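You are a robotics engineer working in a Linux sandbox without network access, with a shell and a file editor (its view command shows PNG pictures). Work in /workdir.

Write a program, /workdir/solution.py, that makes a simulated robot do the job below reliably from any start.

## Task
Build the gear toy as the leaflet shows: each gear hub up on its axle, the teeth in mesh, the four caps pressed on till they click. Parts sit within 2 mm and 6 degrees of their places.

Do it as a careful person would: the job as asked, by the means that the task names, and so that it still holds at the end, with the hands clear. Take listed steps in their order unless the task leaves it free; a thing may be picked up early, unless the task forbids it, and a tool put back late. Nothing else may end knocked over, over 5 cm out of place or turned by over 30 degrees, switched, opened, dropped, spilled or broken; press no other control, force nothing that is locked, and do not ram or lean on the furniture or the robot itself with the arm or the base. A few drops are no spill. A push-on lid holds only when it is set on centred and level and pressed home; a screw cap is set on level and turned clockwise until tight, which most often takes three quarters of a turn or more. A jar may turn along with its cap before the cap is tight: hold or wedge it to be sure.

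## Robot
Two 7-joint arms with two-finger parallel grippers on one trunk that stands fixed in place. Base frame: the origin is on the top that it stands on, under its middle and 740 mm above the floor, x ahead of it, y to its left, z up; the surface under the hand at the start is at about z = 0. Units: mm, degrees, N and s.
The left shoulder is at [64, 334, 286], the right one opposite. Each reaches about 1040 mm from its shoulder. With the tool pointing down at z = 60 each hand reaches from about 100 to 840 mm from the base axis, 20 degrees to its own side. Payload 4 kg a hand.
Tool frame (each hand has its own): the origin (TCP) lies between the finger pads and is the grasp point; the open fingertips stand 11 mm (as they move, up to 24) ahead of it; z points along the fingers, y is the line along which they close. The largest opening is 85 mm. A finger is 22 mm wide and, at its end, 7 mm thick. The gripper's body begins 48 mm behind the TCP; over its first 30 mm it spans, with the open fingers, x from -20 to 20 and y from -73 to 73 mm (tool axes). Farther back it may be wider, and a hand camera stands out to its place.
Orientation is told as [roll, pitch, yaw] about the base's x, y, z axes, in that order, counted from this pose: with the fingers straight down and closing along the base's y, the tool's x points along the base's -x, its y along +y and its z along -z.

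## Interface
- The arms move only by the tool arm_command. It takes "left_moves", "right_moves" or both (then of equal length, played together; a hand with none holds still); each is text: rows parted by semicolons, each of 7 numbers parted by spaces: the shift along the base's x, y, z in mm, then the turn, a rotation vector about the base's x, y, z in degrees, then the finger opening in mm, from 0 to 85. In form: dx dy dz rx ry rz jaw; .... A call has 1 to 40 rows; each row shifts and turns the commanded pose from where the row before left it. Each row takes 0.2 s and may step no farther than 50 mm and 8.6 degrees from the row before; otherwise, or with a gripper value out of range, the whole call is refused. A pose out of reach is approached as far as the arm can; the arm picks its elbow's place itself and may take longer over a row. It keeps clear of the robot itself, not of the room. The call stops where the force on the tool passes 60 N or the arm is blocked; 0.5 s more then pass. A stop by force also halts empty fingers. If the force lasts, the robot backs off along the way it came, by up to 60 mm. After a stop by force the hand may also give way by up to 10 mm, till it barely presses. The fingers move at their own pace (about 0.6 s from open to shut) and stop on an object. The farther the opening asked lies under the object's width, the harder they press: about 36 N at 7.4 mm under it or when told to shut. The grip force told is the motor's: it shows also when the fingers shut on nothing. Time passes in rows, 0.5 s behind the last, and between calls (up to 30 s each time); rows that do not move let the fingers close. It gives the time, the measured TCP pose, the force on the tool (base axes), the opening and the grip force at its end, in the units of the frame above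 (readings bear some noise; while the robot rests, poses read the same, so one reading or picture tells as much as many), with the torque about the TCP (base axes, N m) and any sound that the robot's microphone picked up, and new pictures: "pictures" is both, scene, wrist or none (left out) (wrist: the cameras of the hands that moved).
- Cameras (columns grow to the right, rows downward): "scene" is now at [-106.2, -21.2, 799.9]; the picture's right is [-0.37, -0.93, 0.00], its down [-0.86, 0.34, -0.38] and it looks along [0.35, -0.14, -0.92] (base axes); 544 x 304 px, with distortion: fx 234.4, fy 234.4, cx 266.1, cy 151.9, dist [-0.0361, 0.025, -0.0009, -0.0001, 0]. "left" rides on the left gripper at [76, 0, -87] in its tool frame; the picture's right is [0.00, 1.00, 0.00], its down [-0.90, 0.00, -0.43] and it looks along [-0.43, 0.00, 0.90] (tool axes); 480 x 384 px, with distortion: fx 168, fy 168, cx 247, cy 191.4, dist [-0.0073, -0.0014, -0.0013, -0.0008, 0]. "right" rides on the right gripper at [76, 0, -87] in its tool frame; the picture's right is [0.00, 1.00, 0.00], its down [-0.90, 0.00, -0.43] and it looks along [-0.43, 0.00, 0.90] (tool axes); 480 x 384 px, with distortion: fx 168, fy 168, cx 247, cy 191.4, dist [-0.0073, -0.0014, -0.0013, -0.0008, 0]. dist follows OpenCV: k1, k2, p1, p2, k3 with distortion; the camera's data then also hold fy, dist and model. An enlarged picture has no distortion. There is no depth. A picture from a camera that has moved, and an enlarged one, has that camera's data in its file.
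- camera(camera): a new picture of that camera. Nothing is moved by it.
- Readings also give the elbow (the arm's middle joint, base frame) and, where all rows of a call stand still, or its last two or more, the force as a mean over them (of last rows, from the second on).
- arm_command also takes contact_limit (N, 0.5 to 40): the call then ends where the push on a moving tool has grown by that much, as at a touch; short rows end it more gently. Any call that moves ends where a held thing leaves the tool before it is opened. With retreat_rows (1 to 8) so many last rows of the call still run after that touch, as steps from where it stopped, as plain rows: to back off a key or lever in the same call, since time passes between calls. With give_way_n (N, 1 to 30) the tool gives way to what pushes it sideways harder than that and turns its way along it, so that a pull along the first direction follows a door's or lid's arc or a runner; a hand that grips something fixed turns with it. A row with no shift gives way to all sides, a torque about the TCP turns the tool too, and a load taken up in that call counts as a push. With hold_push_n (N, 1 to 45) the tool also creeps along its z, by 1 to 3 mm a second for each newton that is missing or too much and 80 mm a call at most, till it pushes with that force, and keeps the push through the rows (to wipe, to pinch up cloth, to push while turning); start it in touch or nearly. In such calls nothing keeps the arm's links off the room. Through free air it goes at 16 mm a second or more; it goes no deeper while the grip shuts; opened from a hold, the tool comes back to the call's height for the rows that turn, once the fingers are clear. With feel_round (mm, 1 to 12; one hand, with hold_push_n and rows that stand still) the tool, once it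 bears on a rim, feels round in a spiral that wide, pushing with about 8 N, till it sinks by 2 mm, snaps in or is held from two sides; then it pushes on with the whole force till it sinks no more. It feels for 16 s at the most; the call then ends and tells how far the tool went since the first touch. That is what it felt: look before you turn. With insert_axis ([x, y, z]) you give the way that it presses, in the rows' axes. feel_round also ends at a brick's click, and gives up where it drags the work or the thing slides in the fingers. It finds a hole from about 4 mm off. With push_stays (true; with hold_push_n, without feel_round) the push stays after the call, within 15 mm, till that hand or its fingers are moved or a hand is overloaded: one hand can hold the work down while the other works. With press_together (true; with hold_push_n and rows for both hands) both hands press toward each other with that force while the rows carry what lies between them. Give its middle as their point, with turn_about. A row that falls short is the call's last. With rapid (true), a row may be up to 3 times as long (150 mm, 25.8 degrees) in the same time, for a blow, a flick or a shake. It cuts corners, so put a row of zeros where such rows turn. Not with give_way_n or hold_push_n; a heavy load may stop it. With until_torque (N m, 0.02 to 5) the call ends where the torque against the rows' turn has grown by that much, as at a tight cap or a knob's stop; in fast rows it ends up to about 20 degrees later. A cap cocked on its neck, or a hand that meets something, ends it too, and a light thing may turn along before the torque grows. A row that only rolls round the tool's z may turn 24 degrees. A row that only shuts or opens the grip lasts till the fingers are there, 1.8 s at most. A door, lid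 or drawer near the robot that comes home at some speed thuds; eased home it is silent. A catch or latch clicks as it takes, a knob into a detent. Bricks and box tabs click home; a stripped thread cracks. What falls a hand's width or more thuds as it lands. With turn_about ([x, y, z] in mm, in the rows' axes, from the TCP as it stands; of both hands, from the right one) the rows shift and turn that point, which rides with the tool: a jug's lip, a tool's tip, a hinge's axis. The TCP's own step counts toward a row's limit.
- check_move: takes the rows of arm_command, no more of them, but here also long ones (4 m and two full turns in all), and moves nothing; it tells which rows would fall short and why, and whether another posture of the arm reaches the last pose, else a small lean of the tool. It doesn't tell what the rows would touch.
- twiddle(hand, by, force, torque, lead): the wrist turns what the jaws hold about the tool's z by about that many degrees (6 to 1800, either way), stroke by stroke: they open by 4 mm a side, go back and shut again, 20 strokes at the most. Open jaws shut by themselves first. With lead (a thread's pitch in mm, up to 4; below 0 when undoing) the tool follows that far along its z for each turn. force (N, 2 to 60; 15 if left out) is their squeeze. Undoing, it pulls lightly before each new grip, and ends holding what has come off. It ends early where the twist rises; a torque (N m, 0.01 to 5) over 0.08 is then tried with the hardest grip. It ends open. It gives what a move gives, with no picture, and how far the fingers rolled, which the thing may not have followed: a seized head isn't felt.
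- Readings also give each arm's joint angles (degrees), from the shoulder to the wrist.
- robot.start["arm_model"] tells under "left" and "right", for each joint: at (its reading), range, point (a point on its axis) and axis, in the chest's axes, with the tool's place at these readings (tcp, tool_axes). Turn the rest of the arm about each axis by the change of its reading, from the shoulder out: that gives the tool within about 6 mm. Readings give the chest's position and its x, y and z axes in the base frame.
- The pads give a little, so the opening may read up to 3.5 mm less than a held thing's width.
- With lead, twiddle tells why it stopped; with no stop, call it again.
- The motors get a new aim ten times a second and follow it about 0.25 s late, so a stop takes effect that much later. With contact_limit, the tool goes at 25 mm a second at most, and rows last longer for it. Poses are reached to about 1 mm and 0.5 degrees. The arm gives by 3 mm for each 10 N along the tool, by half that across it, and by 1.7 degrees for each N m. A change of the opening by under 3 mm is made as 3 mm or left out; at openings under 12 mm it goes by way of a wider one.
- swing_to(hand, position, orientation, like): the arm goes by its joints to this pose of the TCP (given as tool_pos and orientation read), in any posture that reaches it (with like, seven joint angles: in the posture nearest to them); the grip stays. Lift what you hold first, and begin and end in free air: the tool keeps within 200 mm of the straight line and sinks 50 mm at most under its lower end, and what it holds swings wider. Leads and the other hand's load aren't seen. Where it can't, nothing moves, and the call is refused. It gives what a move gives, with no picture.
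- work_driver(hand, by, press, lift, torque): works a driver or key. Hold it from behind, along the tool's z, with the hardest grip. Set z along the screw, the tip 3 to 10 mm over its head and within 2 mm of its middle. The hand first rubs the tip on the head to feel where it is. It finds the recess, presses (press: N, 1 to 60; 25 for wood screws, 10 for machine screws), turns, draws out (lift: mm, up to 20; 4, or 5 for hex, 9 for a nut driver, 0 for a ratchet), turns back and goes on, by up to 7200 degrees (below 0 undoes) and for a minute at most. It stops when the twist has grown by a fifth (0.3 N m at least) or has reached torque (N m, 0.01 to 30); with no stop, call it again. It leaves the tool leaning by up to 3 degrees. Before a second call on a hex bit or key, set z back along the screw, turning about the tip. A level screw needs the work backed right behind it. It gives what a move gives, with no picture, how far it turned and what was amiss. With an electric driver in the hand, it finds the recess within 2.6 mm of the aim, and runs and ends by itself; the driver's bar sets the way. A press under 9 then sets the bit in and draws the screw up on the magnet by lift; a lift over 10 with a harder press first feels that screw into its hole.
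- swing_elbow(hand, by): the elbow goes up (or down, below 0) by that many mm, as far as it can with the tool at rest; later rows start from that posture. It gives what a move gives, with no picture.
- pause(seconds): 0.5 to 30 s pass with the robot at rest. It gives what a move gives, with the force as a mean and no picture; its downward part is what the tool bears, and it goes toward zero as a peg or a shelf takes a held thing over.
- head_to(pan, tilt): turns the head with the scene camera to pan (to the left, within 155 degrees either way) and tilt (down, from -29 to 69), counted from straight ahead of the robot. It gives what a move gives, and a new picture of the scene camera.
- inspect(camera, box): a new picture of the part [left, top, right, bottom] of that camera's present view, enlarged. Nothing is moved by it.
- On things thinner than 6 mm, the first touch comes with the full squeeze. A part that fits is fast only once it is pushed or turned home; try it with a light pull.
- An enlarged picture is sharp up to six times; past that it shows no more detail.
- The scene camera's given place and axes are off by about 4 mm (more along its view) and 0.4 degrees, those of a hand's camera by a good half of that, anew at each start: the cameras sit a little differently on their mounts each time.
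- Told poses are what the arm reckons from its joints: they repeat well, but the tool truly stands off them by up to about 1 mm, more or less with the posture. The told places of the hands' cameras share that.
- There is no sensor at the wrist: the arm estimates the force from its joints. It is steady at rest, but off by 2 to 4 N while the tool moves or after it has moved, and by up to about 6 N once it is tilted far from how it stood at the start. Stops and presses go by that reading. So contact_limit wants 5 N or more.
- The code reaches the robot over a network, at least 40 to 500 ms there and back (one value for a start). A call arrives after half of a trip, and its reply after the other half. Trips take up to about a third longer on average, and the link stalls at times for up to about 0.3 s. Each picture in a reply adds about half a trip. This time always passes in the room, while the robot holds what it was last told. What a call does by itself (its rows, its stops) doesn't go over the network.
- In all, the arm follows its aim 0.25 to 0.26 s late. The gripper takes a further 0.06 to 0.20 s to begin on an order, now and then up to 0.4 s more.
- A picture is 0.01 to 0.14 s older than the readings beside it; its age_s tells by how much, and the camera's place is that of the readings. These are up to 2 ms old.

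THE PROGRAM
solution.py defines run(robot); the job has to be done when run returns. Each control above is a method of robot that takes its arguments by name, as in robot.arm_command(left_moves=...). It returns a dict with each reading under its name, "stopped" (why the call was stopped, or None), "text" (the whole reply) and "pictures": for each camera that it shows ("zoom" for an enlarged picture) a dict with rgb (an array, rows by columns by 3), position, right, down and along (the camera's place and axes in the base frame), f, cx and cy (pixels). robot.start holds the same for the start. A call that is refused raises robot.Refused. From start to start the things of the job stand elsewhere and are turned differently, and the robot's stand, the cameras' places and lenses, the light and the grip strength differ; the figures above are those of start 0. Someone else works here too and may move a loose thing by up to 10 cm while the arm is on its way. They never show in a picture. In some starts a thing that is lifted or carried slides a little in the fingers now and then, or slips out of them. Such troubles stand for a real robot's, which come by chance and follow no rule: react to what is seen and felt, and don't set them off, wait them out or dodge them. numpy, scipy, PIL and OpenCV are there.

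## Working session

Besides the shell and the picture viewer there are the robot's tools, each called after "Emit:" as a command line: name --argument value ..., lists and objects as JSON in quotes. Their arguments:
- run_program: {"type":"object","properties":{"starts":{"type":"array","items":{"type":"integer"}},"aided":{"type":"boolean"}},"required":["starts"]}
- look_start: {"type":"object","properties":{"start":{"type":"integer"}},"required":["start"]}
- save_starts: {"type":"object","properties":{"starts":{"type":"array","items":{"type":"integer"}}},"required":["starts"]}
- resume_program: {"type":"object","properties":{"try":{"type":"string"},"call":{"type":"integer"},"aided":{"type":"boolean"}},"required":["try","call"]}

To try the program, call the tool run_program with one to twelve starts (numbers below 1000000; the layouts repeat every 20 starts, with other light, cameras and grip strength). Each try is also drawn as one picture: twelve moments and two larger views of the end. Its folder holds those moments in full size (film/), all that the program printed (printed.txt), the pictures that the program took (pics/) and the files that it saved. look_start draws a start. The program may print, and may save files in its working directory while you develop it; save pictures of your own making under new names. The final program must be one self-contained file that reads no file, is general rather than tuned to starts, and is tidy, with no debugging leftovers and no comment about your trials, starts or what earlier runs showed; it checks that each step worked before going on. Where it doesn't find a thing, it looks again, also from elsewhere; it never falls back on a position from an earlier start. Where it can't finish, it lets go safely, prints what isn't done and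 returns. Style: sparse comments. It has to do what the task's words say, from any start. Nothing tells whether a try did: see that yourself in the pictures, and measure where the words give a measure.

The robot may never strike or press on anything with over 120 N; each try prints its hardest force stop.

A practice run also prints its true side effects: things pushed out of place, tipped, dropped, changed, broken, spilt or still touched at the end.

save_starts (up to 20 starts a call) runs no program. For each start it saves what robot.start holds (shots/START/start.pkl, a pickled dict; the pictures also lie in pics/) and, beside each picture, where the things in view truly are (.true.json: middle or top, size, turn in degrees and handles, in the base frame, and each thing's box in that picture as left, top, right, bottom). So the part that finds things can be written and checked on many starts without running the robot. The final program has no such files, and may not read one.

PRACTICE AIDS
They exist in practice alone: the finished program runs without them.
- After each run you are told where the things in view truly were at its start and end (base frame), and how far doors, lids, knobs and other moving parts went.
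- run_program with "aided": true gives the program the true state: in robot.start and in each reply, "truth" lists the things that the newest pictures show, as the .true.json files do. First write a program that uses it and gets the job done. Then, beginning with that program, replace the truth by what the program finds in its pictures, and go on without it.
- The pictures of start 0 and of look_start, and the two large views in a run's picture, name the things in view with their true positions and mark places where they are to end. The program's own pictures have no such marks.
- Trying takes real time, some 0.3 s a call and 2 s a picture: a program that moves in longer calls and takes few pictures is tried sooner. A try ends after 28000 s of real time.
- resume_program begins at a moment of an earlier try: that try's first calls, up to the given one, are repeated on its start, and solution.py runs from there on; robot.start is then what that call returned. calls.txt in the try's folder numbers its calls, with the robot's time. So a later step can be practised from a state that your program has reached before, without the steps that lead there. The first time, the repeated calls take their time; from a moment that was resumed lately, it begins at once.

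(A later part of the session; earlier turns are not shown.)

```bash
cd /workdir && cat src/d_arm.py src/e_room.py
```

```text
Posture = namedtuple("Posture", "elbow wrist span twist bend roll")


def fingertip(width):
    return np.interp(width, (25, 50, 85), (TIP, 20.8, 10.7))


def hand_solids(width):
    """The convex pieces of the gripper that its camera sees, in the tool's frame."""
    tip, y = fingertip(width), width / 2
    finger = [box((-11, y, tip - 38), (11, y + 7, tip)), box((-8, y, tip - 38), (8, y + 15, tip - 5)),
              np.vstack([box((-15, y + 3, tip - 50), (15, y + 27, tip - 33)), box((-20, 6, -75), (20, 68, -62))])]
    return [box((-36, -42, -80), (36, 42, -62)), *finger, *(solid * (1, -1, 1) for solid in finger)]


@cache
def hand_spheres(width):
    """Rows of x, y, z and radius that fill the fingers, the body and the camera."""
    tip, y = fingertip(width), width / 2
    finger = [(x, y + thick, tip - up, 0) for x in np.linspace(-11, 11, 5) for thick in (0, 7) for up in (0, 9, 19, 30)]
    finger += [(0, y + 7, tip - up, 8) for up in (13, 21, 29)] + [(0, y + 13, tip - 45, 16), (0, y / 2 + 31, -66, 22)]
    body = [(0, 0, -back, 46) for back in (105, 145, 195, 250, WRIST)] + [(81, 0, -98, 28)]
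    return np.vstack([finger, np.array(finger) * (1, -1, 1, 1), body])


def placed(pose, spheres):
    return np.c_[pose.apply(spheres[:, :3]), spheres[:, 3]]


class Camera:
    def __init__(self, robot, name, picture):
        self.robot, self.name = robot, name
        self.whole = View(picture)
        self.error = Pose()

    def zoom(self, points, screens=(), moved=Pose()):
        """An enlarged picture of some points; moved is how the camera has gone since its first picture."""
        pixels = self.whole.project(moved.inverse().apply(points))
        low = np.clip(pixels.min(0), 0, self.whole.size - 24)
        high = np.clip(pixels.max(0), low + 24, self.whole.size)
        reply = self.robot.inspect(camera=self.name, box=[int(v) for v in (*low, *high)])
        return View(reply["pictures"]["zoom"], self.error, screens)


class Arm:
    def __init__(self, robot, side):
        self.robot, self.side = robot, side
        start = robot.start
        model = start["arm_model"][side]
        chest = Pose(start["chest position"], np.array(start["chest axes"]).T)
        self.points, self.axes = chest.apply(model["point"]), np.array(model["axis"]) @ chest.rot.T
        self.zero = np.array(model["at"])
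        self.zero_pose = chest @ Pose(model["tcp"], np.array(model["tool_axes"]).T)
        self.shoulder = np.array([*self.points[0, :2], self.points[1, 2]])
        self.outward = np.sign(self.shoulder[1])
        self.roll_sign = np.sign(self.axes[6] @ self.zero_pose.rot[:, 2])
        self.offset, self.offsets = np.zeros(3), {}
        self.read(start)
        self.aim = self.pose
        self.jaw = min(round(self.width), 85)
        self.camera = Camera(robot, side, start["pictures"][side])
        self.agree_with(self.camera.whole)
        self.calibrated = False
        self.load = None
        self.barred = []

    def read(self, reply):
        rpy = Rotation.from_euler("xyz", reply[self.side + "_orientation"], degrees=True)
        self.reading = tuple(reply[self.side + "_tool_pos"])
        self.pose = Pose(self.reading + self.offset, rpy.as_matrix() @ DOWN)
        self.force = np.array(reply[self.side + "_force"])
        self.width = reply[self.side + "_width"]
        self.joints = np.array(reply[self.side + "_joint angles"])
        self.stopped, self.text = reply["stopped"], reply["text"]

    def agree_with(self, view):
        """The camera's told place stands a little off the tool's reading; poses are kept in the camera's terms."""
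        self.pose = view.told @ CAMERA_MOUNT.inverse()
        self.offsets[self.reading] = self.pose.pos - self.reading
        offset = np.mean(list(self.offsets.values())[-6:], 0)
        self.aim, self.offset = self.aim.shifted(offset - self.offset), offset

    def zoom(self, points, screens=()):
        screens = [*screens, *(self.pose.apply(solid) for solid in hand_solids(self.width))]
        view = self.camera.zoom(points, screens, self.pose @ CAMERA_MOUNT @ self.camera.whole.told.inverse())
        self.agree_with(view)
        return view

    def held(self):
        return Part(self.load.kind, self.pose @ self.load.pose)

    def azimuth(self, pos):
        return bearing(pos[:2] - self.shoulder[:2])

    def upright(self, pos, roll):
        return tool_pose(pos, self.azimuth(np.asarray(pos)) + roll)

    def posture(self, pose):
        """How the arm holds a pose with its elbow straight up; the last joint's roll runs from 0 to 360."""
        fingers = pose.axis
        wrist = pose.pos - WRIST * fingers
        span = np.linalg.norm(wrist - self.shoulder)
        along = (wrist - self.shoulder) / span
        foot = (span ** 2 + UPPER_ARM ** 2 - FOREARM ** 2) / (2 * span)
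        elbow = self.shoulder + foot * along + np.sqrt(max(UPPER_ARM ** 2 - foot ** 2, 0)) * unit(Z - along[2] * along)
        forearm, side = unit(wrist - elbow), unit(np.cross(Z, along))
        hinge = np.cross(forearm, fingers)
        return Posture(elbow, wrist, span, bearing((hinge @ side, fingers @ side)),
                       bearing((forearm @ fingers, np.linalg.norm(hinge))),
                       bearing((hinge @ pose.rot[:, 1], -hinge @ pose.rot[:, 0])) % 360)

    def reaches(self, pose, spare=0.0):
        if any(np.linalg.norm(pose.xy - bar.xy) < 30 and pose.axis @ bar.axis > 0.994 and pose.angle(bar) < 40
               for bar in self.barred):
            return False
        p = self.posture(pose)
        return (250 + spare < p.span < 722 - spare and abs(p.twist) < 120 and 4 < p.bend < 112
                and abs(p.roll - 180) < 168 - 2 * spare)

    def spheres(self, pose, width):
        p = self.posture(pose)
        forearm = np.linspace(np.r_[p.elbow, 45], np.r_[p.wrist, 45], 6)
        return np.vstack([placed(pose, hand_spheres(round(width))), forearm])

    def forward(self, joints):
        link, points, axes = Pose(), [], []
        for point, axis, angle in zip(self.points, self.axes, joints - self.zero):
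            points.append(link.apply(point))
            axes.append(link.rot @ axis)
            rot = turn(axis, angle)
            link = link @ Pose(point - rot @ point, rot)
        return link @ self.zero_pose, np.array(points), np.array(axes)

    def solve(self, pose):
        """Joint angles for a pose, with the elbow up."""
        p = self.posture(pose)
        heading = self.azimuth(p.wrist)
        upper, fore = np.array([p.elbow - self.shoulder, p.wrist - p.elbow]) @ turn(Z, heading)
        slopes = bearing(upper[[2, 0]]), bearing(fore[[2, 0]])
        signs = np.sign([self.axes[0, 2], self.axes[4] @ (self.points[5] - self.points[3])])
        joints = np.array([signs[0] * heading, slopes[0], 0, (slopes[1] - slopes[0]) % 360,
                           signs[1] * p.twist, p.bend, self.roll_sign * (180 - p.roll)])
        free = [0, 1, 3, 4, 5, 6]
        for _ in range(8):
            tool, points, axes = self.forward(joints)
            error = np.r_[(pose.pos - tool.pos) / 300, np.radians(rotvec(pose.rot @ tool.rot.T))]
            jac = np.hstack([np.cross(axes, tool.pos - points) / 300, axes]).T[:, free]
            joints[free] += np.degrees(np.linalg.solve(jac.T @ jac + 1e-3 * np.eye(6), jac.T @ error))
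        return joints

    def command(self, rows, **options):
        text = ";".join(" ".join(f"{v:.3f}" for v in (*row, self.jaw)) for row in rows)
        self.read(self.robot.arm_command(**{self.side + "_moves": text}, **options))

    def move(self, goal, step=25.0, **options):
        """Goes along a straight line; False if the arm was stopped or fell short."""
        start = self.aim
        shift, spin = goal.pos - start.pos, rotvec(goal.rot @ start.rot.T)
        count = min(int(max(np.linalg.norm(shift) / step, np.linalg.norm(spin) / 6)) + 1, 39)
        self.command([np.r_[shift, spin] / count] * count + [np.zeros(6)], **options)
        if not self.stopped and self.pose.distance(goal) < 3 + 0.4 * np.linalg.norm(self.force):
            self.aim = goal
            return True
        self.aim = self.pose
        if "on the row's line" in self.text and np.linalg.norm(spin) < 1:
            self.aim = goal.shifted(unit(shift) * ((self.pose.pos - goal.pos) @ unit(shift)))
        return False

    def swing(self, pose):
        rpy = Rotation.from_matrix(pose.rot @ DOWN).as_euler("xyz", degrees=True)
        try:
            self.read(self.robot.swing_to(hand=self.side, position=(pose.pos - self.offset).tolist(),
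                                          orientation=rpy.tolist(), like=self.solve(pose).tolist()))
        except self.robot.Refused:
            return False
        arrived = not self.stopped and self.pose.distance(pose) < 3
        self.aim = pose if arrived else self.pose
        return arrived

    def grip(self, opening):
        self.jaw = opening
        self.command([np.zeros(6)] * 2)


Part = namedtuple("Part", "kind pose")


def part_radius(kind):
    return CAP_R if kind == "cap" else tip_radius(kind)


def grip_width(kind):
    return 2 * (CAP_R if kind == "cap" else HUB_R)


def part_solids(part):
    return [part.pose.apply(solid) for solid in ([cap_solid()] if part.kind == "cap" else gear_solids(part.kind))]


def middle(part):
    return part.pose.apply(CAP_R * Z)


def is_lying(part):
    return part.kind == "cap" and 45 < part.pose.tilt < 135


def footing(part):
    """The frame in which a part is gripped; it turns only with parts that have to be gripped a certain way."""
    pose = part.pose
    if part.kind == "cap":
        pose = Pose.level(middle(part), middle(part)[2] - CAP_R, bearing(pose.axis) * is_lying(part))
    elif pose.tilt < 4:
        pose = Pose.level(pose.xy, pose.z, pose.yaw * (part.kind == "red"))
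    elif part.kind != "red":
        pose = Pose(pose.pos, tipped(bearing(pose.axis), pose.tilt))
    return pose.at_height(0) if pose.z < 4 and pose.tilt < 4 else pose


def gap_to_post(spheres, xy, radius, top):
    beside, above = np.linalg.norm(spheres[:, :2] - xy, axis=1) - radius, spheres[:, 2] - top
    return (np.maximum(beside, above) - spheres[:, 3]).min(initial=np.inf)


def gap_to_part(spheres, part):
    local = placed(part.pose.inverse(), spheres)
    posts = [((0, 0), CAP_R, CAP_TOP)]
    if part.kind != "cap":
        posts = [((0, 0), tip_radius(part.kind), PLATE), ((0, 0), HUB_R, HUB_TOP)]
        posts += [((CRANK_AT, 0), CRANK_R, CRANK_TOP)] * (part.kind == "red")
    return min(gap_to_post(local, *post) for post in posts)


class Room:
    """What is known to stand where, and how much room that leaves."""

    def __init__(self, arms):
        self.arms = arms
        self.leaflet = self.board = None
        self.gears, self.caps, self.home, self.loose = {}, set(), set(), []
        self.half_width = 470.0

    def fitted(self):
        return [*(Part(c, self.board @ axle_pose(c, SEAT, yaw)) for c, yaw in self.gears.items()),
                *(Part("cap", self.board @ axle_pose(c, CAP_SEAT)) for c in self.caps)]

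    def axle_solids(self):
        return [self.board.apply(drum(AXLE_R + 1, SEAT, AXLE_TOP, xy)) for xy in AXLES.values()]

    def screens(self):
        """All that is known to hide loose parts, or to look like one."""
        washers = [self.board.apply(drum(WASHER_R, BOARD_TOP, SEAT, xy)) for xy in AXLES.values()]
        return [self.leaflet_solid(), *washers, *self.axle_solids(), *(s for p in self.fitted() for s in part_solids(p))]

    def missing(self):
        kinds = [c for c in COLOURS if c not in self.gears] + ["cap"] * (4 - len(self.caps))
        for part in self.loose:
            if part.kind in kinds:
                kinds.remove(part.kind)
        return kinds

    def floors(self, point):
        """The heights of what a cap near a point may rest on."""
        beyond = (np.abs(self.board.inverse().apply(point)[:2]) - BOARD_HALF).max()
        gears = [p.pose.z + PLATE for p in (*self.loose, *self.fitted())
                 if p.kind != "cap" and np.linalg.norm(p.pose.xy - point[:2]) < tip_radius(p.kind) + 12]
        return {z for z, near in ((0.0, beyond > -8), (BOARD_TOP, beyond < 20)) if near} | set(np.round(gears))

    def leaflet_solid(self):
        foot = box((-4, -LEAFLET_HALF - 4, 0), (LEAFLET_DEPTH, LEAFLET_HALF + 4, 0))
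        top = box((LEAFLET_TOP * np.tan(LEAFLET_LEAN), -LEAFLET_HALF, LEAFLET_TOP), (LEAFLET_DEPTH, LEAFLET_HALF, LEAFLET_TOP))
        return self.leaflet.apply(np.vstack([foot, top]))

    def tall_gap(self, spheres):
        """The distance to the mast, the shoulders, the leaflet and whatever stands beside the work."""
        _, y, z, radius = spheres.T
        gaps = [gap_to_post(spheres, (0, 0), MAST_R, 760), gap_to_post(spheres, (0, 0), FOOT_R, 40),
                *(gap_to_post(spheres, arm.shoulder[:2], FOOT_R, 330) for arm in self.arms),
                *(gap_to_post(spheres[z > 100], arm.shoulder[:2], FOOT_R + 15, 345) for arm in self.arms)]
        beside = self.half_width - np.abs(y) if self.leaflet else -np.inf
        gaps.append((np.maximum(beside, z - LEAFLET_TOP - 20) - radius).min())
        if self.leaflet:
            x, y, z, radius = placed(self.leaflet.inverse(), spheres).T
            sides = z * np.sin(LEAFLET_LEAN) - x * np.cos(LEAFLET_LEAN), np.abs(y) - LEAFLET_HALF, z - LEAFLET_TOP
            gaps.append((np.max(sides, 0) - radius).min() - 4)
        return min(gaps)

    def low_gap(self, spheres, but_at):
        """The distance to the board and the parts, but for those that stand at the given place."""
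        x, y, z, radius = placed(self.board.inverse(), spheres).T
        gaps = [(np.max([np.abs(x) - BOARD_HALF[0], np.abs(y) - BOARD_HALF[1], z - BOARD_TOP], 0) - radius).min()]
        axles = [(self.board @ axle_pose(c)).xy for c in COLOURS]
        gaps += [gap_to_post(spheres, xy, AXLE_R, AXLE_TOP) for xy in axles if np.linalg.norm(xy - but_at) > 3]
        for part in (*self.loose, *self.fitted()):
            away = np.linalg.norm(footing(part).xy - but_at)
            if 6 < away < 260:
                gaps.append(gap_to_part(spheres, part))
            elif away <= 6 and part.kind == "red":
                gaps.append(gap_to_post(placed(part.pose.inverse(), spheres), (CRANK_AT, 0), CRANK_R, CRANK_TOP))
        return min(gaps)

    def gap(self, arm, pose, width, at):
        spheres = arm.spheres(pose, width)
        if (spheres[:, 2] - spheres[:, 3]).min() < 0.5:
            return -np.inf
        return min(self.tall_gap(spheres), self.low_gap(spheres, at))

    def sweeps_clear(self, arm, start, end):
        """Whether a swing between two sets of joint angles stays above the kit and clear of the rest."""
        for joints in np.linspace(start, end, int(np.abs(end - start).max() / 4) + 3)[1:-1]:
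            pose = arm.forward(joints)[0]
            spheres = arm.spheres(pose, arm.width)
            if arm.load:
                points = np.vstack(part_solids(Part(arm.load.kind, pose @ arm.load.pose)))[::2]
                spheres = np.vstack([spheres, np.c_[points, np.zeros(len(points))]])
            if (spheres[:, 2] - spheres[:, 3]).min() < SWING_FLOOR or self.tall_gap(spheres) < 0:
                return False
        return True

    def routes(self, arm, goal):
        """Clear series of swings to a pose, the shortest first."""
        start, first, last = arm.pose, arm.joints, arm.solve(goal)
        if self.sweeps_clear(arm, first, last):
            yield [goal]
        heights = {min(max(start.z, goal.z) + rise, 360) for rise in (0, 50, 250)}
        stops = [pose.at_height(z) for pose in (start, goal) for z in heights if z > pose.z + 5]
        rolls = {np.clip(arm.posture(pose).roll, 20, 340) for pose in (start, goal)}
        stops += [arm.upright((x, y * arm.outward, z), roll) for x, y in ((290, 0), (360, 300))
                  for z in (min(heights), max(heights)) for roll in rolls]
        stops = [start, goal, *filter(arm.reaches, stops)]
        joints = [first, last, *map(arm.solve, stops[2:])]
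        lengths = np.array([[np.linalg.norm(a - b) + 15 for a in joints] for b in joints])
        is_clear = cache(lambda i, j: self.sweeps_clear(arm, joints[i], joints[j]))
        ways = [(0, *vias, 1) for n in (1, 2, 3) for vias in permutations(range(2, len(stops)), n)]
        for way in sorted(ways, key=lambda w: lengths[w[:-1], w[1:]].sum()):
            if all(is_clear(i, j) for i, j in zip(way, way[1:])):
                yield [stops[i] for i in way[1:]]
```

```bash
cd /workdir && sed -n 1,330p src/f_job.py
```

```text
Grasp = namedtuple("Grasp", "cost arm hold regrips")
Seating = namedtuple("Seating", "cost tool look")
BOARD_FREE = (15, 15, 1.5, 0.15, 0.15, 6)


def hold_on(kind, yaw, lean=0.0):
    """The tool's pose relative to the footing of a part that it holds."""
    tool = tool_pose((0, 0, 0), yaw, lean)
    slope = np.sin(np.radians(lean))
    lowest = 2.5 if kind == "cap" else PLATE + 2
    tips = turn(Z, yaw) @ (-8 * slope, 0, lowest + 11 * abs(slope))
    return tool.shifted(tips - TIP * tool.axis)


def grip_yaws(part):
    """A hub creeps round in the fingers till they lie on two of its flats; on the red gear the crank marks those."""
    if is_lying(part):
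        return 0, 180, -12, 12, 168, 192
    return np.degrees(around(HUB_FLATS * (1 if part.kind == "red" else 2)))


def opening_for(kind):
    return grip_width(kind) + 18


def region(pose, radius, top=25.0):
    return pose.apply(drum(radius, 0, top))


class Job:
    def __init__(self, robot):
        self.robot = robot
        self.arms = [Arm(robot, side) for side in ("left", "right")]
        self.room = Room(self.arms)
        self.scene = None
        self.lost_at = None

    # Getting about

    def travel(self, arm, goal):
        if arm.pose.distance(goal) < 60 and arm.pose.angle(goal) < 12 and arm.move(goal):
            return
        for _, route in zip(range(4), self.room.routes(arm, goal)):
            start = arm.pose
            if all(arm.swing(stop) for stop in route) and arm.move(goal):
                return
            self.check_load(arm)
            if arm.stopped or arm.pose.distance(start) > 1:
                break
        arm.barred.append(goal)
        raise NoWay(f"the {arm.side} arm found no way")

    def rise(self, arm, z):
        if arm.pose.z < z - 2 and not arm.move(arm.aim.at_height(z)):
            self.check_load(arm)
            raise Setback(f"the {arm.side} hand could not rise")

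    def lift(self, arm):
        self.rise(arm, arm.aim.z + CARRY - min(solid[:, 2].min() for solid in part_solids(arm.held())))

    def park(self, arm):
        spot = arm.shoulder + turn(Z, 35 * arm.outward) @ (420, 0, 0)
        goal = arm.upright((*spot[:2], 340), 180 + 90 * arm.outward)
        if arm.pose.distance(goal) > 5:
            self.rise(arm, 110 if self.room.leaflet else 345)
            self.travel(arm, goal)

    def make_way_for(self, arm):
        self.park(self.arms[arm is self.arms[0]])

    def check_load(self, arm):
        if arm.load and ("left the tool" in arm.text or not -5.5 < arm.width - grip_width(arm.load.kind) < 3):
            kind, arm.load, self.lost_at = arm.load.kind, None, arm.pose.xy
            raise Setback(f"the {kind} part is not in the fingers")

    # Looking

    def board_region(self, margin=8.0):
        return self.room.board.apply(box((*(-BOARD_HALF - margin), BOARD_TOP), (*(BOARD_HALF + margin), 40)))

    def fit_board(self, view, guess, freedom=BOARD_FREE):
        return fit([view], board_model(self.room.gears, self.room.caps), guess, freedom, (10, 6, 3, 1.5, 1, 0.7))

    def scene_board(self):
        view = self.scene.zoom(box((30, -330, 0), (560, 330, 0)))
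        score, guess = find_board(view, (-40, -440), (640, 440))
        found = self.fit_board(view, guess)
        if score < 0.8 or found.share < 0.4:
            raise Setback("the board is not to be seen")
        return found.pose

    def scene_leaflet(self):
        score, leaflet = find_leaflet(self.scene.zoom(box((330, -400, 0), (640, 400, 0))), (250, -450), (700, 450))
        if score < 0.55:
            raise Setback("the leaflet is not to be seen")
        return leaflet

    def survey(self):
        """Finds the leaflet, the board and the loose parts from above."""
        room = self.room
        for arm in self.arms:
            self.park(arm)
        whole = self.robot.head_to(pan=0, tilt=65)["pictures"]["scene"]
        self.scene = self.scene or Camera(self.robot, "scene", whole)
        room.leaflet = self.scene_leaflet()
        room.board = self.scene_board()
        if not all(arm.calibrated for arm in self.arms):
            self.calibrate_all()
        self.take_stock([self.scene.zoom(box((x - 200, y - 290, 0), (x + 200, y + 290, 0)), room.screens())
                         for x in (90, 430) for y in (-240, 240)])
        if room.missing() and self.lost_at is not None:
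            self.inspect_axle(self.face_board(), self.todo()[0])
        self.search()

    def take_stock(self, views):
        room, found = self.room, []
        room.loose = []
        for view in views:
            plan = Plan(view, 8, (-100, -560), (660, 560))
            found += [(kind, fit_upright(view, kind, spot)) for kind in set(room.missing()) for spot in spots_of(plan, kind)]
        for kind, f in sorted(found, key=lambda item: (item[0] == "cap", -item[1].share)):
            apart = all(f.pose.distance(p.pose) > part_radius(p.kind) + 5 for p in room.loose)
            if f.share > 0.6 and apart and kind in room.missing() and room.floors(f.pose.pos) != {BOARD_TOP}:
                room.loose.append(Part(kind, f.pose))
        room.half_width = max([470, *(abs(p.pose.pos[1]) + 85 for p in room.loose)])

    def lookout(self, xy):
        """An arm and a pose from which it has a free view of a place on the table."""
        options = []
        for arm in self.arms:
            for yaw in range(0, 360, 30):
                for back in (40, 80, 130):
                    pose = tool_pose(np.r_[xy, 170] - turn(Z, yaw)[:, 0] * back, yaw)
                    if arm.reaches(pose, 8) and self.room.tall_gap(arm.spheres(pose, 85)) > 12:
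                        options.append((back + abs(arm.posture(pose).roll - 180) / 10 - arm.outward * xy[1] / 10, arm, pose))
        return min(options, key=lambda option: option[0])[1:] if options else None

    def search(self):
        """Looks with the hands' cameras for the parts that the head does not see."""
        room = self.room
        places = [np.array([x, y]) for x, y in ((160, 350), (160, -350), (380, 300), (380, -300), (150, 120), (150, -120), (370, 0))]
        if self.lost_at is not None:
            places = sorted([self.lost_at, *places], key=lambda xy: np.linalg.norm(xy - self.lost_at))
        for xy in places:
            lookout = room.missing() and self.lookout(xy)
            if not lookout:
                continue
            arm, pose = lookout
            with suppress(NoWay):
                self.make_way_for(arm)
                self.travel(arm, pose)
                arm.grip(85)
                for part in self.scan(arm, set(room.missing()), xy, 160):
                    if part.kind in room.missing() and all(np.linalg.norm(middle(p) - middle(part)) > 14 for p in room.loose):
                        room.loose.append(part)
        self.lost_at = None

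    def scan(self, arm, kinds, xy, reach):
        """Yields the loose parts that a hand's camera sees near a place, however they lie; the nearest first."""
        screens = self.room.screens()
        view = arm.zoom(region(Pose.level(xy), reach), screens)
        plan = Plan(view, 8, xy - reach - 20, xy + reach + 20)
        spots = [(kind, spot) for kind in kinds for spot in spots_of(plan, kind)]
        for kind, spot in sorted(spots, key=lambda item: np.linalg.norm(item[1][:2] - xy))[:6]:
            found = self.identify(arm, kind, spot, screens)
            if found.share > 0.65:
                yield Part(kind, found.pose)

    def identify(self, arm, kind, spot, screens):
        view = arm.zoom(region(Pose.level(spot), part_radius(kind) + 16), screens)
        floors, found = self.room.floors(spot), fit_upright(view, kind, spot)
        if found.share > 0.9 and (floors == {0} or kind != "cap") and found.pose.z < 4 and found.pose.tilt < 2:
            return found
        return fit_tumbled_cap(view, spot, floors) if kind == "cap" else fit_tumbled_gear(view, kind, spot)

    def spot(self, arm, part):
        """Looks afresh for a loose part, which may have been moved."""
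        others = [middle(p) for p in self.room.loose if p is not part and p.kind == part.kind]
        for seen in self.scan(arm, [part.kind], middle(part)[:2], 110 + part_radius(part.kind)):
            if all(np.linalg.norm(middle(seen) - other) > 12 for other in others):
                return self.update(part, seen.pose)
        raise Setback(f"the {part.kind} part is not where it was")

    def update(self, part, pose):
        moved = Part(part.kind, pose)
        self.room.loose = [moved if p is part else p for p in self.room.loose]
        return moved

    def measure(self, arm, part, earlier=()):
        base = footing(part)
        view = arm.zoom(region(base, part_radius(part.kind) + 6, 20))
        if part.kind == "cap":
            return fit_cap([*earlier, view], part.pose, 1.5, (3, 2, 1.2, 0.8, 0.5))
        return fit_gear(view, part.kind, part.pose, 4, (9, 9, 3, 2, 2, 9), covers=self.room.axle_solids())

    def look_at_board(self, arm, freedom=BOARD_FREE):
        screens = part_solids(arm.held()) if arm.load else ()
        found = self.fit_board(arm.zoom(self.board_region(), screens), self.room.board, freedom)
        if found.share < 0.7:
            xy = self.room.board.xy
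            wide = arm.zoom(self.board_region(110), screens)
            self.room.board = self.fit_board(wide, find_board(wide, xy - 260, xy + 260)[1], freedom).pose
            found = self.fit_board(arm.zoom(self.board_region(), screens), self.room.board, freedom)
        if found.share < 0.6:
            raise Setback("the board is not where it was")
        self.room.board = Pose.level(found.pose.xy, 0, found.pose.yaw)
        return found

    def board_views(self, arm):
        """Tool poses that see the board from well apart sides."""
        options = []
        for yaw in range(0, 360, 15):
            for back in (60, 20, 100):
                pose = tool_pose(self.room.board.pos + turn(Z, yaw) @ (-back, 0, 125), yaw)
                if arm.reaches(pose, 8) and self.room.tall_gap(arm.spheres(pose, arm.width)) > 12:
                    options.append(pose)
                    break
        options.sort(key=lambda pose: arm.posture(pose).roll)
        if len(options) < 3:
            raise Setback(f"the {arm.side} hand gets no view of the board")
        spare = max(len(options) - 13, 0) // 2
        return [options[i] for i in (spare, len(options) // 2, -1 - spare)][::-int(arm.outward)]

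    def face_board(self):
        arm = min(self.arms, key=lambda arm: arm.pose.z)
        self.make_way_for(arm)
        self.travel(arm, self.board_views(arm)[1])
        arm.grip(85)
        self.look_at_board(arm)
        return arm

    def calibrate(self, arm):
        """Finds how the hand's camera truly sits, from views of the board."""
        self.make_way_for(arm)
        arm.camera.error, matches = Pose(), []
        for pose in self.board_views(arm):
            self.travel(arm, pose)
            matches += self.look_at_board(arm, (15, 15, 8, 0.6, 0.6, 6)).matches

        def residuals(x):
            board = Pose.level(x[6:8], 0, x[8])
            for m in matches:
                m.view.pose = m.view.told @ nudged(Pose(), x[:6])
            return np.concatenate([*(misses(m, board) for m in matches), x[:3] / 4, x[3:6] / 0.4])

        guess = np.r_[np.zeros(6), self.room.board.xy, self.room.board.yaw]
        result = least_squares(residuals, guess, loss="soft_l1", f_scale=0.5, x_scale=np.r_[1, 1, 1, .2, .2, .2, 1, 1, .2])
        if np.percentile(np.abs(result.fun), 75) > 1.5 or np.abs(result.x[:3]).max() > 10:
            raise Setback("the views of the board disagree")
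        arm.camera.error, arm.calibrated = nudged(Pose(), result.x[:6]), True
        self.room.board = Pose.level(result.x[6:8], 0, result.x[8])
        self.park(arm)

    def calibrate_all(self):
        for arm in self.arms:
            if not arm.calibrated:
                self.calibrate(arm)
        seen, camera = self.scene_board(), self.scene.whole.pose
        if seen.distance(self.room.board) < 25:
            self.scene.error = Pose(camera.rot.T @ (self.room.board.pos - seen.pos))
            self.room.leaflet = self.scene_leaflet()

    def look_at_load(self, arm):
        """Finds how the part sits in the fingers, where it may have slid or pivoted."""
        self.check_load(arm)
        kind, guess = arm.held()
        view = arm.zoom(region(guess, part_radius(kind) + 8, 20))
        pads, fits = arm.pose @ Pose((TIP - 6) * Z), []
        for pivot in (0, 8, -8, 16, -16, 24, -24):
            start = pads @ Pose(rot=turn(Y, pivot)) @ pads.inverse() @ guess
            if kind == "cap":
                fits.append(fit([view], cap_model(EITHER_WAY), start, (0.3, 1, 4, 0.1, 2, 0.1), (3, 2, 1.2, 0.8, 0.5), pads.rot))
            else:
                fits.append(fit_gear(view, kind, start, 3, (3, 1, 3, 1, 8, 3), held_by=pads))
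            if fits[-1].share > 0.75:
                break
        found = best_of(fits)
        if found.share > 0.5:
            arm.load = Part(kind, arm.pose.inverse() @ found.pose)
        return found

    def look_at_gear(self, arm, colour, board, freedom):
        """The fit of a gear on its axle."""
        room = self.room
        seat = board @ axle_pose(colour, SEAT, room.gears.get(colour, 0))
        view = arm.zoom(region(seat, tip_radius(colour) + 5, 38), part_solids(arm.held()) if arm.load else ())
        covers = room.axle_solids() + [s for p in room.fitted() if p.kind == "cap" for s in part_solids(p)]
        return best_of(fit_gear(view, colour, seat.shifted(z * Z), 1, freedom, True, covers) for z in (0, PLATE))

    def inspect_axle(self, arm, colour):
        """Notes what sits on an axle, and how well."""
        room = self.room
        gear = self.look_at_gear(arm, colour, room.board, (2, 2, 4, 1, 1, 9))
        on_axle = gear.share > 0.6 and np.linalg.norm(gear.pose.xy - (room.board @ axle_pose(colour)).xy) < 3.5
        if on_axle and gear.pose.z < SEAT + 3 and gear.pose.tilt < 3:
            room.gears[colour] = wrap(gear.pose.yaw - room.board.yaw)
        elif colour not in room.gears and on_axle:
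            room.loose.append(Part(colour, gear.pose))
        if not on_axle or len(room.gears) < 4 or colour in room.home:
            return gear, None
        seat = gear.pose.shifted((CAP_SEAT - SEAT) * Z)
        cap = best_of(fit([gear.matches[0].view], cap_model(EITHER_WAY), seat.shifted(z * Z), (0.2, 0.2, 3, 0.1, 0.1, 0.1), (2, 1.2, 0.8))
                      for z in (0, 3))
        room.caps.discard(colour)
        if cap.share > 0.7:
            room.caps.add(colour)
            if cap.pose.z < seat.z + 1.2 and colour in self.pressed:
                room.home.add(colour)
        return gear, cap

    # Planning

    def seatings(self, arm, kind, colour, hold):
        """Ways to bring a held part onto its axle, with the pose to look at the axle from; the best first."""
        room, options = self.room, []
        level = CAP_SEAT if kind == "cap" else SEAT
        for yaw in [0] if kind == "red" else range(0, 360, 15):
            seat = room.board @ axle_pose(colour, level, yaw)
            tool = seat @ hold
            above = tool.shifted((CARRY - level) * Z)
            if not (arm.reaches(tool, 5) and arm.reaches(above, 5) and arm.reaches(tool.turned(15)) and arm.reaches(tool.turned(-15))):
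                continue
            gap = room.gap(arm, tool, grip_width(kind) + 10, seat.xy)
            front = unit(tool.rot[:, 0] * (1, 1, 0))
            for aside in (0, 50, -50) if gap > 2 else ():
                look = above.shifted(turn(Z, aside) @ front * -(part_radius(kind) + 24))
                if arm.reaches(look, 3) and room.tall_gap(arm.spheres(look, grip_width(kind))) > 4:
                    cost = abs(aside) / 10 - min(gap, 12) + abs(arm.posture(tool).roll - 180) / 60
                    if kind in COLOURS[1:]:
                        mate = room.board @ axle_pose(COLOURS[COLOURS.index(kind) - 1])
```

```bash
cd /workdir && sed -n 331,640p src/f_job.py; cat src/y_exp.py src/z_dev.py
```

```text
                        cost -= 6 * min(front @ unit(mate.pos - seat.pos), 0.3)
                    options.append(Seating(cost, tool, look))
                    break
        return sorted(options, key=lambda option: option.cost)

    def grasps(self, part, colour, leans=(0, 8, 16, 24, 32)):
        """Ways to pick up a part, the best first, with how often it has to be set down and taken anew after."""
        options, base = [], footing(part)
        for arm in self.arms:
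            across = -base.pos[1] * arm.outward
            can_seat = cache(lambda yaw: bool(self.seatings(arm, part.kind, colour, hold_on(part.kind, yaw))))
            for lean in leans if across < 300 else ():
                count = len(options)
                for yaw, sign in product(grip_yaws(part), (1, -1) if lean else (1,)):
                    hold = hold_on(part.kind, yaw, sign * lean)
                    tool = base @ hold
                    if tool.tilt < 130 or not (arm.reaches(tool, 5) and arm.reaches(tool.shifted(HOVER * base.axis), 5)):
                        continue
                    gap = min(self.room.gap(arm, tool.shifted(up * base.axis), opening_for(part.kind), base.xy) for up in (0, 42))
                    if gap > 1.5:
                        askew = np.degrees(np.arccos(np.clip(-tool.axis @ part.pose.axis, -1, 1)))
                        direct = askew < 5 and can_seat(yaw if part.kind == "red" else 0)
                        regrips = 0 if direct else 1 + (askew > 62) + (askew > 125) + (askew > 152)
                        cost = lean + 50 * regrips - min(gap, 12) + max(across, 0) / 25 + (180 - tool.tilt) / 4
                        cost += abs(arm.posture(tool).roll - 180) / 60 + 3 * (arm.pose.z > 300)
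                        options.append(Grasp(cost, arm, hold, regrips))
                if len(options) > count + 4 and part.pose.tilt < 4:
                    break
        return sorted(options, key=lambda option: option.cost)

    def rests(self, arm):
        """Poses over the table's origin in which the held part may be let go, the best first.

        A cap that is let go a little tilted rocks upright; tilted far, it comes to lie."""
        kind, hold = arm.load.kind, arm.load.pose.inverse()
        for tilt in (0, 12, 24, 90, 110, 130) if kind == "cap" else (0,):
            rest = Pose(rot=tipped(bearing(hold.axis), tilt))
            hand = placed(rest @ hold, hand_spheres(opening_for(kind)))
            lowest = min(solid[:, 2].min() for solid in part_solids(Part(kind, rest)))
            rise = max(-lowest, 1 - (hand[:, 2] - hand[:, 3]).min())
            if (rest @ hold).tilt > 138 and rise + lowest < 5:
                yield rest.turned(arm.pose.yaw - (rest @ hold).yaw).shifted(rise * Z)

    def free_spot(self, arm, colour):
        """Where and how to set the held part down, so that the next grip brings it nearer to its axle."""
        kind, hold = arm.load.kind, arm.load.pose.inverse()
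        spots = [np.array([x, y, 0]) for x in range(130, 480, 30) for y in range(-270, 271, 30)]
        spots.sort(key=lambda spot: np.linalg.norm(spot - arm.pose.pos))
        for rest, spot in product(self.rests(arm), spots):
            body = np.array([[*spot[:2], 10, part_radius(kind) + 28]])
            if min(self.room.tall_gap(body), self.room.low_gap(body, spot[:2] + 15)) < 0:
                continue
            for spin in sorted(range(-180, 180, 30), key=abs):
                pose = rest.turned(spin).shifted(spot)
                tool = pose @ hold
                if (arm.reaches(tool, 5) and arm.reaches(tool.shifted(HOVER * Z), 5)
                        and self.room.gap(arm, tool, opening_for(kind), spot[:2]) > 8):
                    upright = pose.tilt < 45
                    settled = Part(kind, Pose.level(spot, 0, pose.yaw) if upright else Pose(pose.pos, tipped(bearing(pose.axis), 90)))
                    if any(g.regrips <= (not upright) for g in self.grasps(settled, colour, (0 if upright else 32,))[:1]):
                        return pose, settled
                    break
        raise Setback("there is no free spot")

    # Handling

    def close_on(self, arm, part, hold):
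        """Goes down round a part, looking on the way, and grips it; False if the part has gone."""
        views = []
        for height in (42, 0):
            base = footing(part)
            goal = (base @ hold).shifted(height * base.axis)
            abreast = goal.shifted(base.axis * ((arm.aim.pos - goal.pos) @ base.axis))
            if not (arm.move(abreast) and arm.move(goal, contact_limit=8)):
                if not arm.stopped:
                    arm.barred.append(goal)
                return False
            found = self.measure(arm, part, views)
            views = [m.view for m in found.matches]
            if found.share < 0.5 or np.linalg.norm(middle(Part(part.kind, found.pose)) - middle(part)) > 4 + height / 7:
                return False
            part = self.update(part, found.pose)
        arm.grip(grip_width(part.kind) - 9)
        inside = Part(part.kind, arm.pose.inverse() @ part.pose)
        arm.load = Part(part.kind, inside.pose.shifted(-middle(inside)[1] * Y))
        self.check_load(arm)
        self.room.loose = [p for p in self.room.loose if p is not part]
        return True

    def pick(self, kind, colour):
        """Takes the loose part of a kind that is nearest to an axle and lifts it; returns how."""
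        room = self.room
        for _ in range(12):
            parts = sorted((p for p in room.loose if p.kind == kind), key=lambda p: p.pose.distance(room.board @ axle_pose(colour)))
            part, grasp = next(((p, g) for p in parts for g in self.grasps(p, colour)), (None, None))
            if not grasp:
                raise Setback(f"no hand gets at the {kind} part" if parts else f"no {kind} part is to be seen")
            arm, planned = grasp.arm, footing(part)
            self.make_way_for(arm)
            with suppress(NoWay):
                self.travel(arm, (planned @ grasp.hold).shifted(HOVER * planned.axis))
                hover = arm.aim
                arm.grip(opening_for(kind))
                seen = self.spot(arm, part)
                base = footing(seen)
                if base.distance(planned) > 12 or base.angle(planned) > 10 or abs(seen.pose.tilt - part.pose.tilt) > 30:
                    continue
                if self.close_on(arm, seen, grasp.hold):
                    self.lift(arm)
                    return grasp
                arm.move(hover)
        raise Setback(f"the {kind} part is not to be had")

    def let_go(self, arm, gap=10):
        width, arm.load = grip_width(arm.load.kind), None
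        for opening in (width - 2, width + 2, width + gap):
            arm.grip(opening)
        self.rise(arm, max(arm.aim.z + 55, 105))

    def set_down(self, arm, colour):
        for _ in range(6):
            rest, settled = self.free_spot(arm, colour)
            with suppress(NoWay):
                self.travel(arm, (rest @ arm.load.pose.inverse()).shifted(CARRY * Z))
                self.look_at_load(arm)
                tool = rest @ arm.load.pose.inverse()
                arm.move(tool.shifted(-2 * Z), contact_limit=6)
                self.check_load(arm)
                self.room.loose.append(settled)
                if arm.pose.z < tool.z + 4:
                    return self.let_go(arm, 18)
                self.room.loose[-1] = Part("blue" if settled.kind == "green" else "green", settled.pose)
                self.lift(arm)
        raise Setback("the part cannot be set down")

    def aim_at_axle(self, arm, colour):
        """Carries the held part beside its axle, looks, and returns the pose in which it would be seated."""
        room, kind = self.room, arm.load.kind
        for _ in range(8):
            planned = room.board
            seating = next(iter(self.seatings(arm, kind, colour, arm.load.pose.inverse())), None)
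            if not seating:
                return None
            with suppress(NoWay):
                self.travel(arm, seating.look)
                self.look_at_load(arm)
                board = self.look_at_board(arm).pose
                if room.board.distance(planned) < 8 and room.board.angle(planned) < 6 and arm.held().pose.tilt < 4:
                    top = board @ axle_pose(colour, AXLE_TOP)
                    if kind == "cap":
                        return Pose.level(top.xy, CAP_SEAT, arm.held().pose.yaw)
                    return Pose.level(top.xy, SEAT, board.yaw if kind == "red" else self.meshing_yaw(arm, colour))
        raise Setback(f"the {kind} part does not get to its axle")

    def meshing_yaw(self, arm, colour):
        """The turn nearest to its present one at which the held gear's teeth fit between those of the gear before it."""
        room, mate = self.room, COLOURS[COLOURS.index(colour) - 1]
        found = self.look_at_gear(arm, mate, room.board, (1, 1, 1.5, 0.2, 0.2, 6))
        if found.share > 0.7:
            room.gears[mate] = wrap(found.pose.yaw - room.board.yaw)
        line, yaw = bearing(np.subtract(AXLES[colour], AXLES[mate])), arm.held().pose.yaw
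        meshed = room.board.yaw + line + 180 - (180 - TEETH[mate] * (line - room.gears[mate])) / TEETH[colour]
        return yaw + wrap(meshed - yaw, 360 / TEETH[colour])

    def lower(self, arm, seat, to, limit=8):
        """Lowers the held part till it touches or is at a height over its seat; returns its height over the seat."""
        arm.move(arm.aim.shifted((seat.z + to - arm.held().pose.z) * Z), step=4, contact_limit=limit)
        self.check_load(arm)
        return arm.held().pose.z - seat.z

    def thread(self, arm, seat, colour):
        """Brings the held part's hole over the axle's end; False if it does not get there."""
        tool, top = seat @ arm.load.pose.inverse(), AXLE_TOP - seat.z
        for aside in (np.zeros(3), *ring(1.4, 0, np.radians([0, 180, 90, 270]))[0]):
            above = tool.shifted(tool.rot @ aside + (top + 3) * Z)
            if not (arm.move(above.at_height(arm.aim.z), contact_limit=15) and arm.move(above, contact_limit=10)):
                break
            height = self.lower(arm, seat, top - 5)
            if top - 3 < height < top - 0.9:
                height = self.lower(arm, seat, top - 5, 14)
            if height < top - 3:
                axle = self.look_at_board(arm).pose @ axle_pose(colour)
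                return np.linalg.norm(axle.xy - arm.held().pose.xy) < 3.5
            arm.move(arm.aim.at_height(above.z))
        self.check_load(arm)
        return False

    def spin(self, arm, degrees):
        """Turns the held part about its own axis."""
        arm.move((arm.aim @ arm.load.pose).turned(degrees) @ arm.load.pose.inverse())

    def seat_gear(self, arm, seat, colour):
        for nudge in (0, 0, 0.07, -0.07, 0.15, -0.15):
            self.look_at_load(arm)
            yaw = seat.yaw if colour == "red" else self.meshing_yaw(arm, colour) + nudge * 360 / TEETH[colour]
            self.spin(arm, wrap(yaw - arm.held().pose.yaw))
            if self.lower(arm, seat, -1) < 2.5:
                self.let_go(arm)
                return True
            arm.move(arm.aim.shifted(3 * Z))
        return False

    def seat_cap(self, arm, seat, colour):
        for limit in (10, 18, 28):
            self.lower(arm, seat, -4 - 0.4 * limit, limit)
            if "snap" in arm.text:
                self.pressed.add(colour)
                break
        self.let_go(arm, 6)
        return True

    def fit_part(self, kind, colour):
        finish = self.seat_cap if kind == "cap" else self.seat_gear
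        for _ in range(6):
            grasp = self.pick(kind, colour)
            arm = grasp.arm
            for _ in range(2 * (not grasp.regrips)):
                seat = self.aim_at_axle(arm, colour)
                if seat and self.thread(arm, seat, colour) and finish(arm, seat, colour):
                    return self.inspect_axle(arm, colour)
                self.lift(arm)
            self.set_down(arm, colour)
        raise Setback(f"the {kind} part does not get onto its axle")

    def press_cap(self, colour):
        """Presses a cap that sits on its axle home with the shut fingers."""
        room, hold = self.room, tool_pose((0, 0, CAP_TOP + TIP), 0)
        options = [(seating, arm) for arm in self.arms for seating in self.seatings(arm, "cap", colour, hold)]
        if not options:
            raise Setback(f"no hand gets at the {colour} gear's cap")
        seating, arm = min(options, key=lambda option: option[0].cost + option[1].pose.z / 20)
        self.make_way_for(arm)
        self.travel(arm, seating.look)
        arm.grip(0)
        top = self.look_at_board(arm).pose @ axle_pose(colour, CAP_SEAT + CAP_TOP)
        tool = Pose(top.pos + TIP * Z, seating.tool.rot)
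        if arm.move(tool.at_height(arm.aim.z), contact_limit=10) and not arm.move(tool.shifted(-3 * Z), contact_limit=6):
            arm.command([np.zeros(6)] * 15, hold_push_n=45)
            arm.aim = arm.pose
            self.pressed.add(colour)
        self.rise(arm, 115)
        arm.grip(40)
        self.inspect_axle(arm, colour)

    def crank_is_set(self):
        """Looks at the crank; if it does not point along the board as in the leaflet, turns the red gear toward that."""
        room = self.room
        self.inspect_axle(self.face_board(), "red")
        if abs(room.gears["red"]) < 2.5:
            return True
        gear, by = room.fitted()[0], np.clip(-room.gears["red"], -30, 30)
        for grasp in self.grasps(gear, "red", (0,)):
            arm, tool = grasp.arm, footing(gear) @ grasp.hold
            if arm.reaches(tool.turned(by), 3) and room.gap(arm, tool.turned(by), opening_for("red"), tool.xy) > 1.5:
                self.make_way_for(arm)
                self.travel(arm, tool.shifted(HOVER * Z))
                arm.grip(opening_for("red"))
                self.look_at_board(arm)
                if self.close_on(arm, room.fitted()[0], grasp.hold):
                    self.spin(arm, np.clip(wrap(room.board.yaw - arm.held().pose.yaw), -30, 30))
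                    self.let_go(arm)
                self.rise(arm, 110)
                break
        return False

    def todo(self):
        """The colours of the axles that still need their gear, and then of those that need their cap."""
        room = self.room
        return [c for c in COLOURS if c not in room.gears] + [c for c in COLOURS if c not in room.home]

    def step(self):
        room, colour = self.room, self.todo()[0]
        if colour not in room.gears:
            self.fit_part(colour, colour)
        elif colour not in room.caps:
            self.fit_part("cap", colour)
        else:
            self.press_cap(colour)

    def clear_hands(self):
        for arm in self.arms:
            self.check_load(arm)
            if arm.load and not self.todo():
                self.let_go(arm)
            elif arm.load:
                self.lift(arm)
                self.set_down(arm, self.todo()[0])

    def build(self):
        self.pressed = set()
        for _ in range(10):
            try:
                self.clear_hands()
                self.survey()
                for _ in range(14):
                    if self.todo():
                        self.step()
                    elif self.crank_is_set():
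                        break
                break
            except Setback as setback:
                print("Setback:", setback)
        for arm in self.arms:
            self.park(arm)
        print("left to do", self.todo())


def run(robot):
    Job(robot).build()


def _fit_part(self, kind, colour):
    arm = self.arms[1]
    base = self.board_views(arm)[1].at_height(105)
    self.travel(arm, base)
    board = self.room.board
    ref = Pose((board @ axle_pose('yellow', AXLE_TOP)).pos, base.rot)
    def look(tag):
        view = arm.zoom(self.board_region())
        f = self.fit_board([view], board, (15, 15, 8, 0.6, 0.6, 6), (3, 1.5, 1, .7))
        _p('EXP', tag, base.inverse().apply(arm.pose.pos), base.rot.T @ rotvec(arm.pose.rot @ base.rot.T), '|', ref.inverse().apply((f.pose @ axle_pose('yellow', AXLE_TOP)).pos), base.rot.T @ rotvec(f.pose.rot @ board.rot.T), round(f.share, 2))
    for way in (X, Y, -Z):
        for d in (0, 15, 30, 45, 30, 15, 0, -15, -30):
            if way[2] and d < -15: continue
            arm.move(base.shifted(base.rot @ way * d)); look(d)
    for d in (0, 10, 20, 10, 0, -10):
        arm.move(base.turned(d)); look(d)
    _left.pop(0)
_left = [('yellow', 'yellow')]
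Job.fit_part = _fit_part
Job.todo = lambda self: _left


# ---- development only ----
import time as _time, traceback as _tb
np.set_printoptions(precision=2, suppress=True, linewidth=200)
_LOG = []
def _p(*a):
    _LOG.append(' '.join(str(x) for x in a))
def _s(v):
    if isinstance(v, Pose): return f'[{v.pos[0]:.2f} {v.pos[1]:.2f} {v.pos[2]:.2f} y{v.yaw:.1f} r{rotvec(v.rot @ turn(Z, -v.yaw) @ (DOWN @ turn(Z, 180) if v.rot[2,2] < 0 else np.eye(3)))[:2] if v.rot[2,2] > 0 else round(180 - v.tilt, 1)}]'
    if isinstance(v, Fit): return f'Fit({_s(v.pose)} {v.share:.2f} n{sum(m.tried for m in v.matches)})'
    if isinstance(v, Part): return f'{v.kind}{_s(v.pose)}'
    if isinstance(v, Arm): return v.side
    if isinstance(v, View): return 'view'
    if isinstance(v, Grasp): return f'Grasp({v.cost:.0f} {v.arm.side} {_s(v.hold)} {v.regrips})'
    if isinstance(v, (list, tuple)): return '(' + ','.join(_s(x) for x in v[:8]) + ')'
    if isinstance(v, np.ndarray): return str(v) if v.size < 9 else 'arr'
    if isinstance(v, float): return f'{v:.2f}'
    return str(v)
_depth = [0]; _calls = [0]
def _trace(cls, name, after=None, args=True):
    f = getattr(cls, name)
    def g(self, *a, **k):
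        _p(' ' * _depth[0] + f'#{_calls[0]} >', name, *([_s(x) for x in a] if args else []))
        n = len(_LOG); _depth[0] += 1
        try: r = f(self, *a, **k)
        except Setback as e:
            _p(' ' * _depth[0] + '! ' + str(e)); raise
        finally: _depth[0] -= 1
        out = ('= ' + _s(r) if r is not None else '') + (' ' + after(self, *a) if after else '')
        if len(_LOG) == n: _LOG[-1] += ' ' + out
        elif out: _p(' ' * _depth[0] + '<', name, out)
        return r
    setattr(cls, name, g)
for _n in [n for n in vars(Job) if n[0] != '_']:
    if _n in ('check_load', 'board_region', 'seatings', 'grasps', 'make_way_for', 'rise', 'load_height', 'update', 'park', 'board_views', 'holds', 'screens', 'todo', 'seat_of', 'spun', 'scan', 'rests', 'lookout', 'lift', 'step', 'fit_board', 'calibrate_all', 'clear_hands'): continue
    _trace(Job, _n, {'calibrate': lambda s, a: f'{a.camera.error.pos} {rotvec(a.camera.error.rot)}',
                     'take_stock': lambda s, *v: ' '.join(_s(p) for p in s.room.loose),
                     'look_at_load': lambda s, a, *r: _s(a.load),
                     'pick': lambda s, *r: ' '.join(_s(a.load) for a in s.arms if a.load),
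                     'lower': lambda s, a, *r: f'F{a.force} {_s(a.pose)}'}.get(_n))
_REC = []
def _strip(r):
    return {**r, 'pictures': {c: {**p, 'rgb': (p['rgb'].shape, int(p['rgb'].sum()))} for c, p in r.get('pictures', {}).items()}}
class _Robot:
    def __init__(s, r): s._r = r; s.start = r.start; s.Refused = r.Refused
    def __getattr__(s, n):
        f = getattr(s._r, n)
        def g(**k):
            _calls[0] += 1
            try: r = f(**k); _REC.append((n, k, _strip(r)))
            except s.Refused as e:
                _REC.append((n, k, str(e)))
                _p(' ' * _depth[0] + f'#{_calls[0]} REFUSED', n, k if n == 'swing_to' else '', e); raise
            extra = [l for l in r['text'].split('\n') if l.strip() and 'joints allow' not in l and not l.startswith(('left_', 'right_', 't:', 'chest', 'head'))]
            if n != 'inspect' and (extra or r['stopped']): _p(' ' * _depth[0] + f'#{_calls[0]} t{r.get("t")}', n, 'STOP' if r['stopped'] else '', ' | '.join(extra).replace('the force on the tool changed by as much as was asked; the commanded pose now lies on the row\'s line, as far along as the tool got', 'contact')[:400])
            if n == 'swing_to':
                d = np.array(r[k['hand'] + '_joint angles']) - k['like']
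                if np.abs(d).max() > 8: _p('   posture off', d, np.array(k['like']))
            s.t = r.get('t', getattr(s, 't', 0)) if 't' in r else s.__dict__.get('t', 0)
            return r
        return g
    t = 0
_run = run
def run(robot):
    r = _Robot(robot); _REC.append(('start', {}, _strip(robot.start)))
    try: _run(r)
    except BaseException as e:
        _p(_tb.format_exc()); print(_tb.format_exc()[-600:])
    finally:
        import pickle; pickle.dump(_REC, open('rec.pkl', 'wb'))
        open('trace.txt', 'w').write('\n'.join(_LOG) + '\n')
        print('calls', _calls[0], 'time', r.t, 'cpu', round(_time.process_time()))
```

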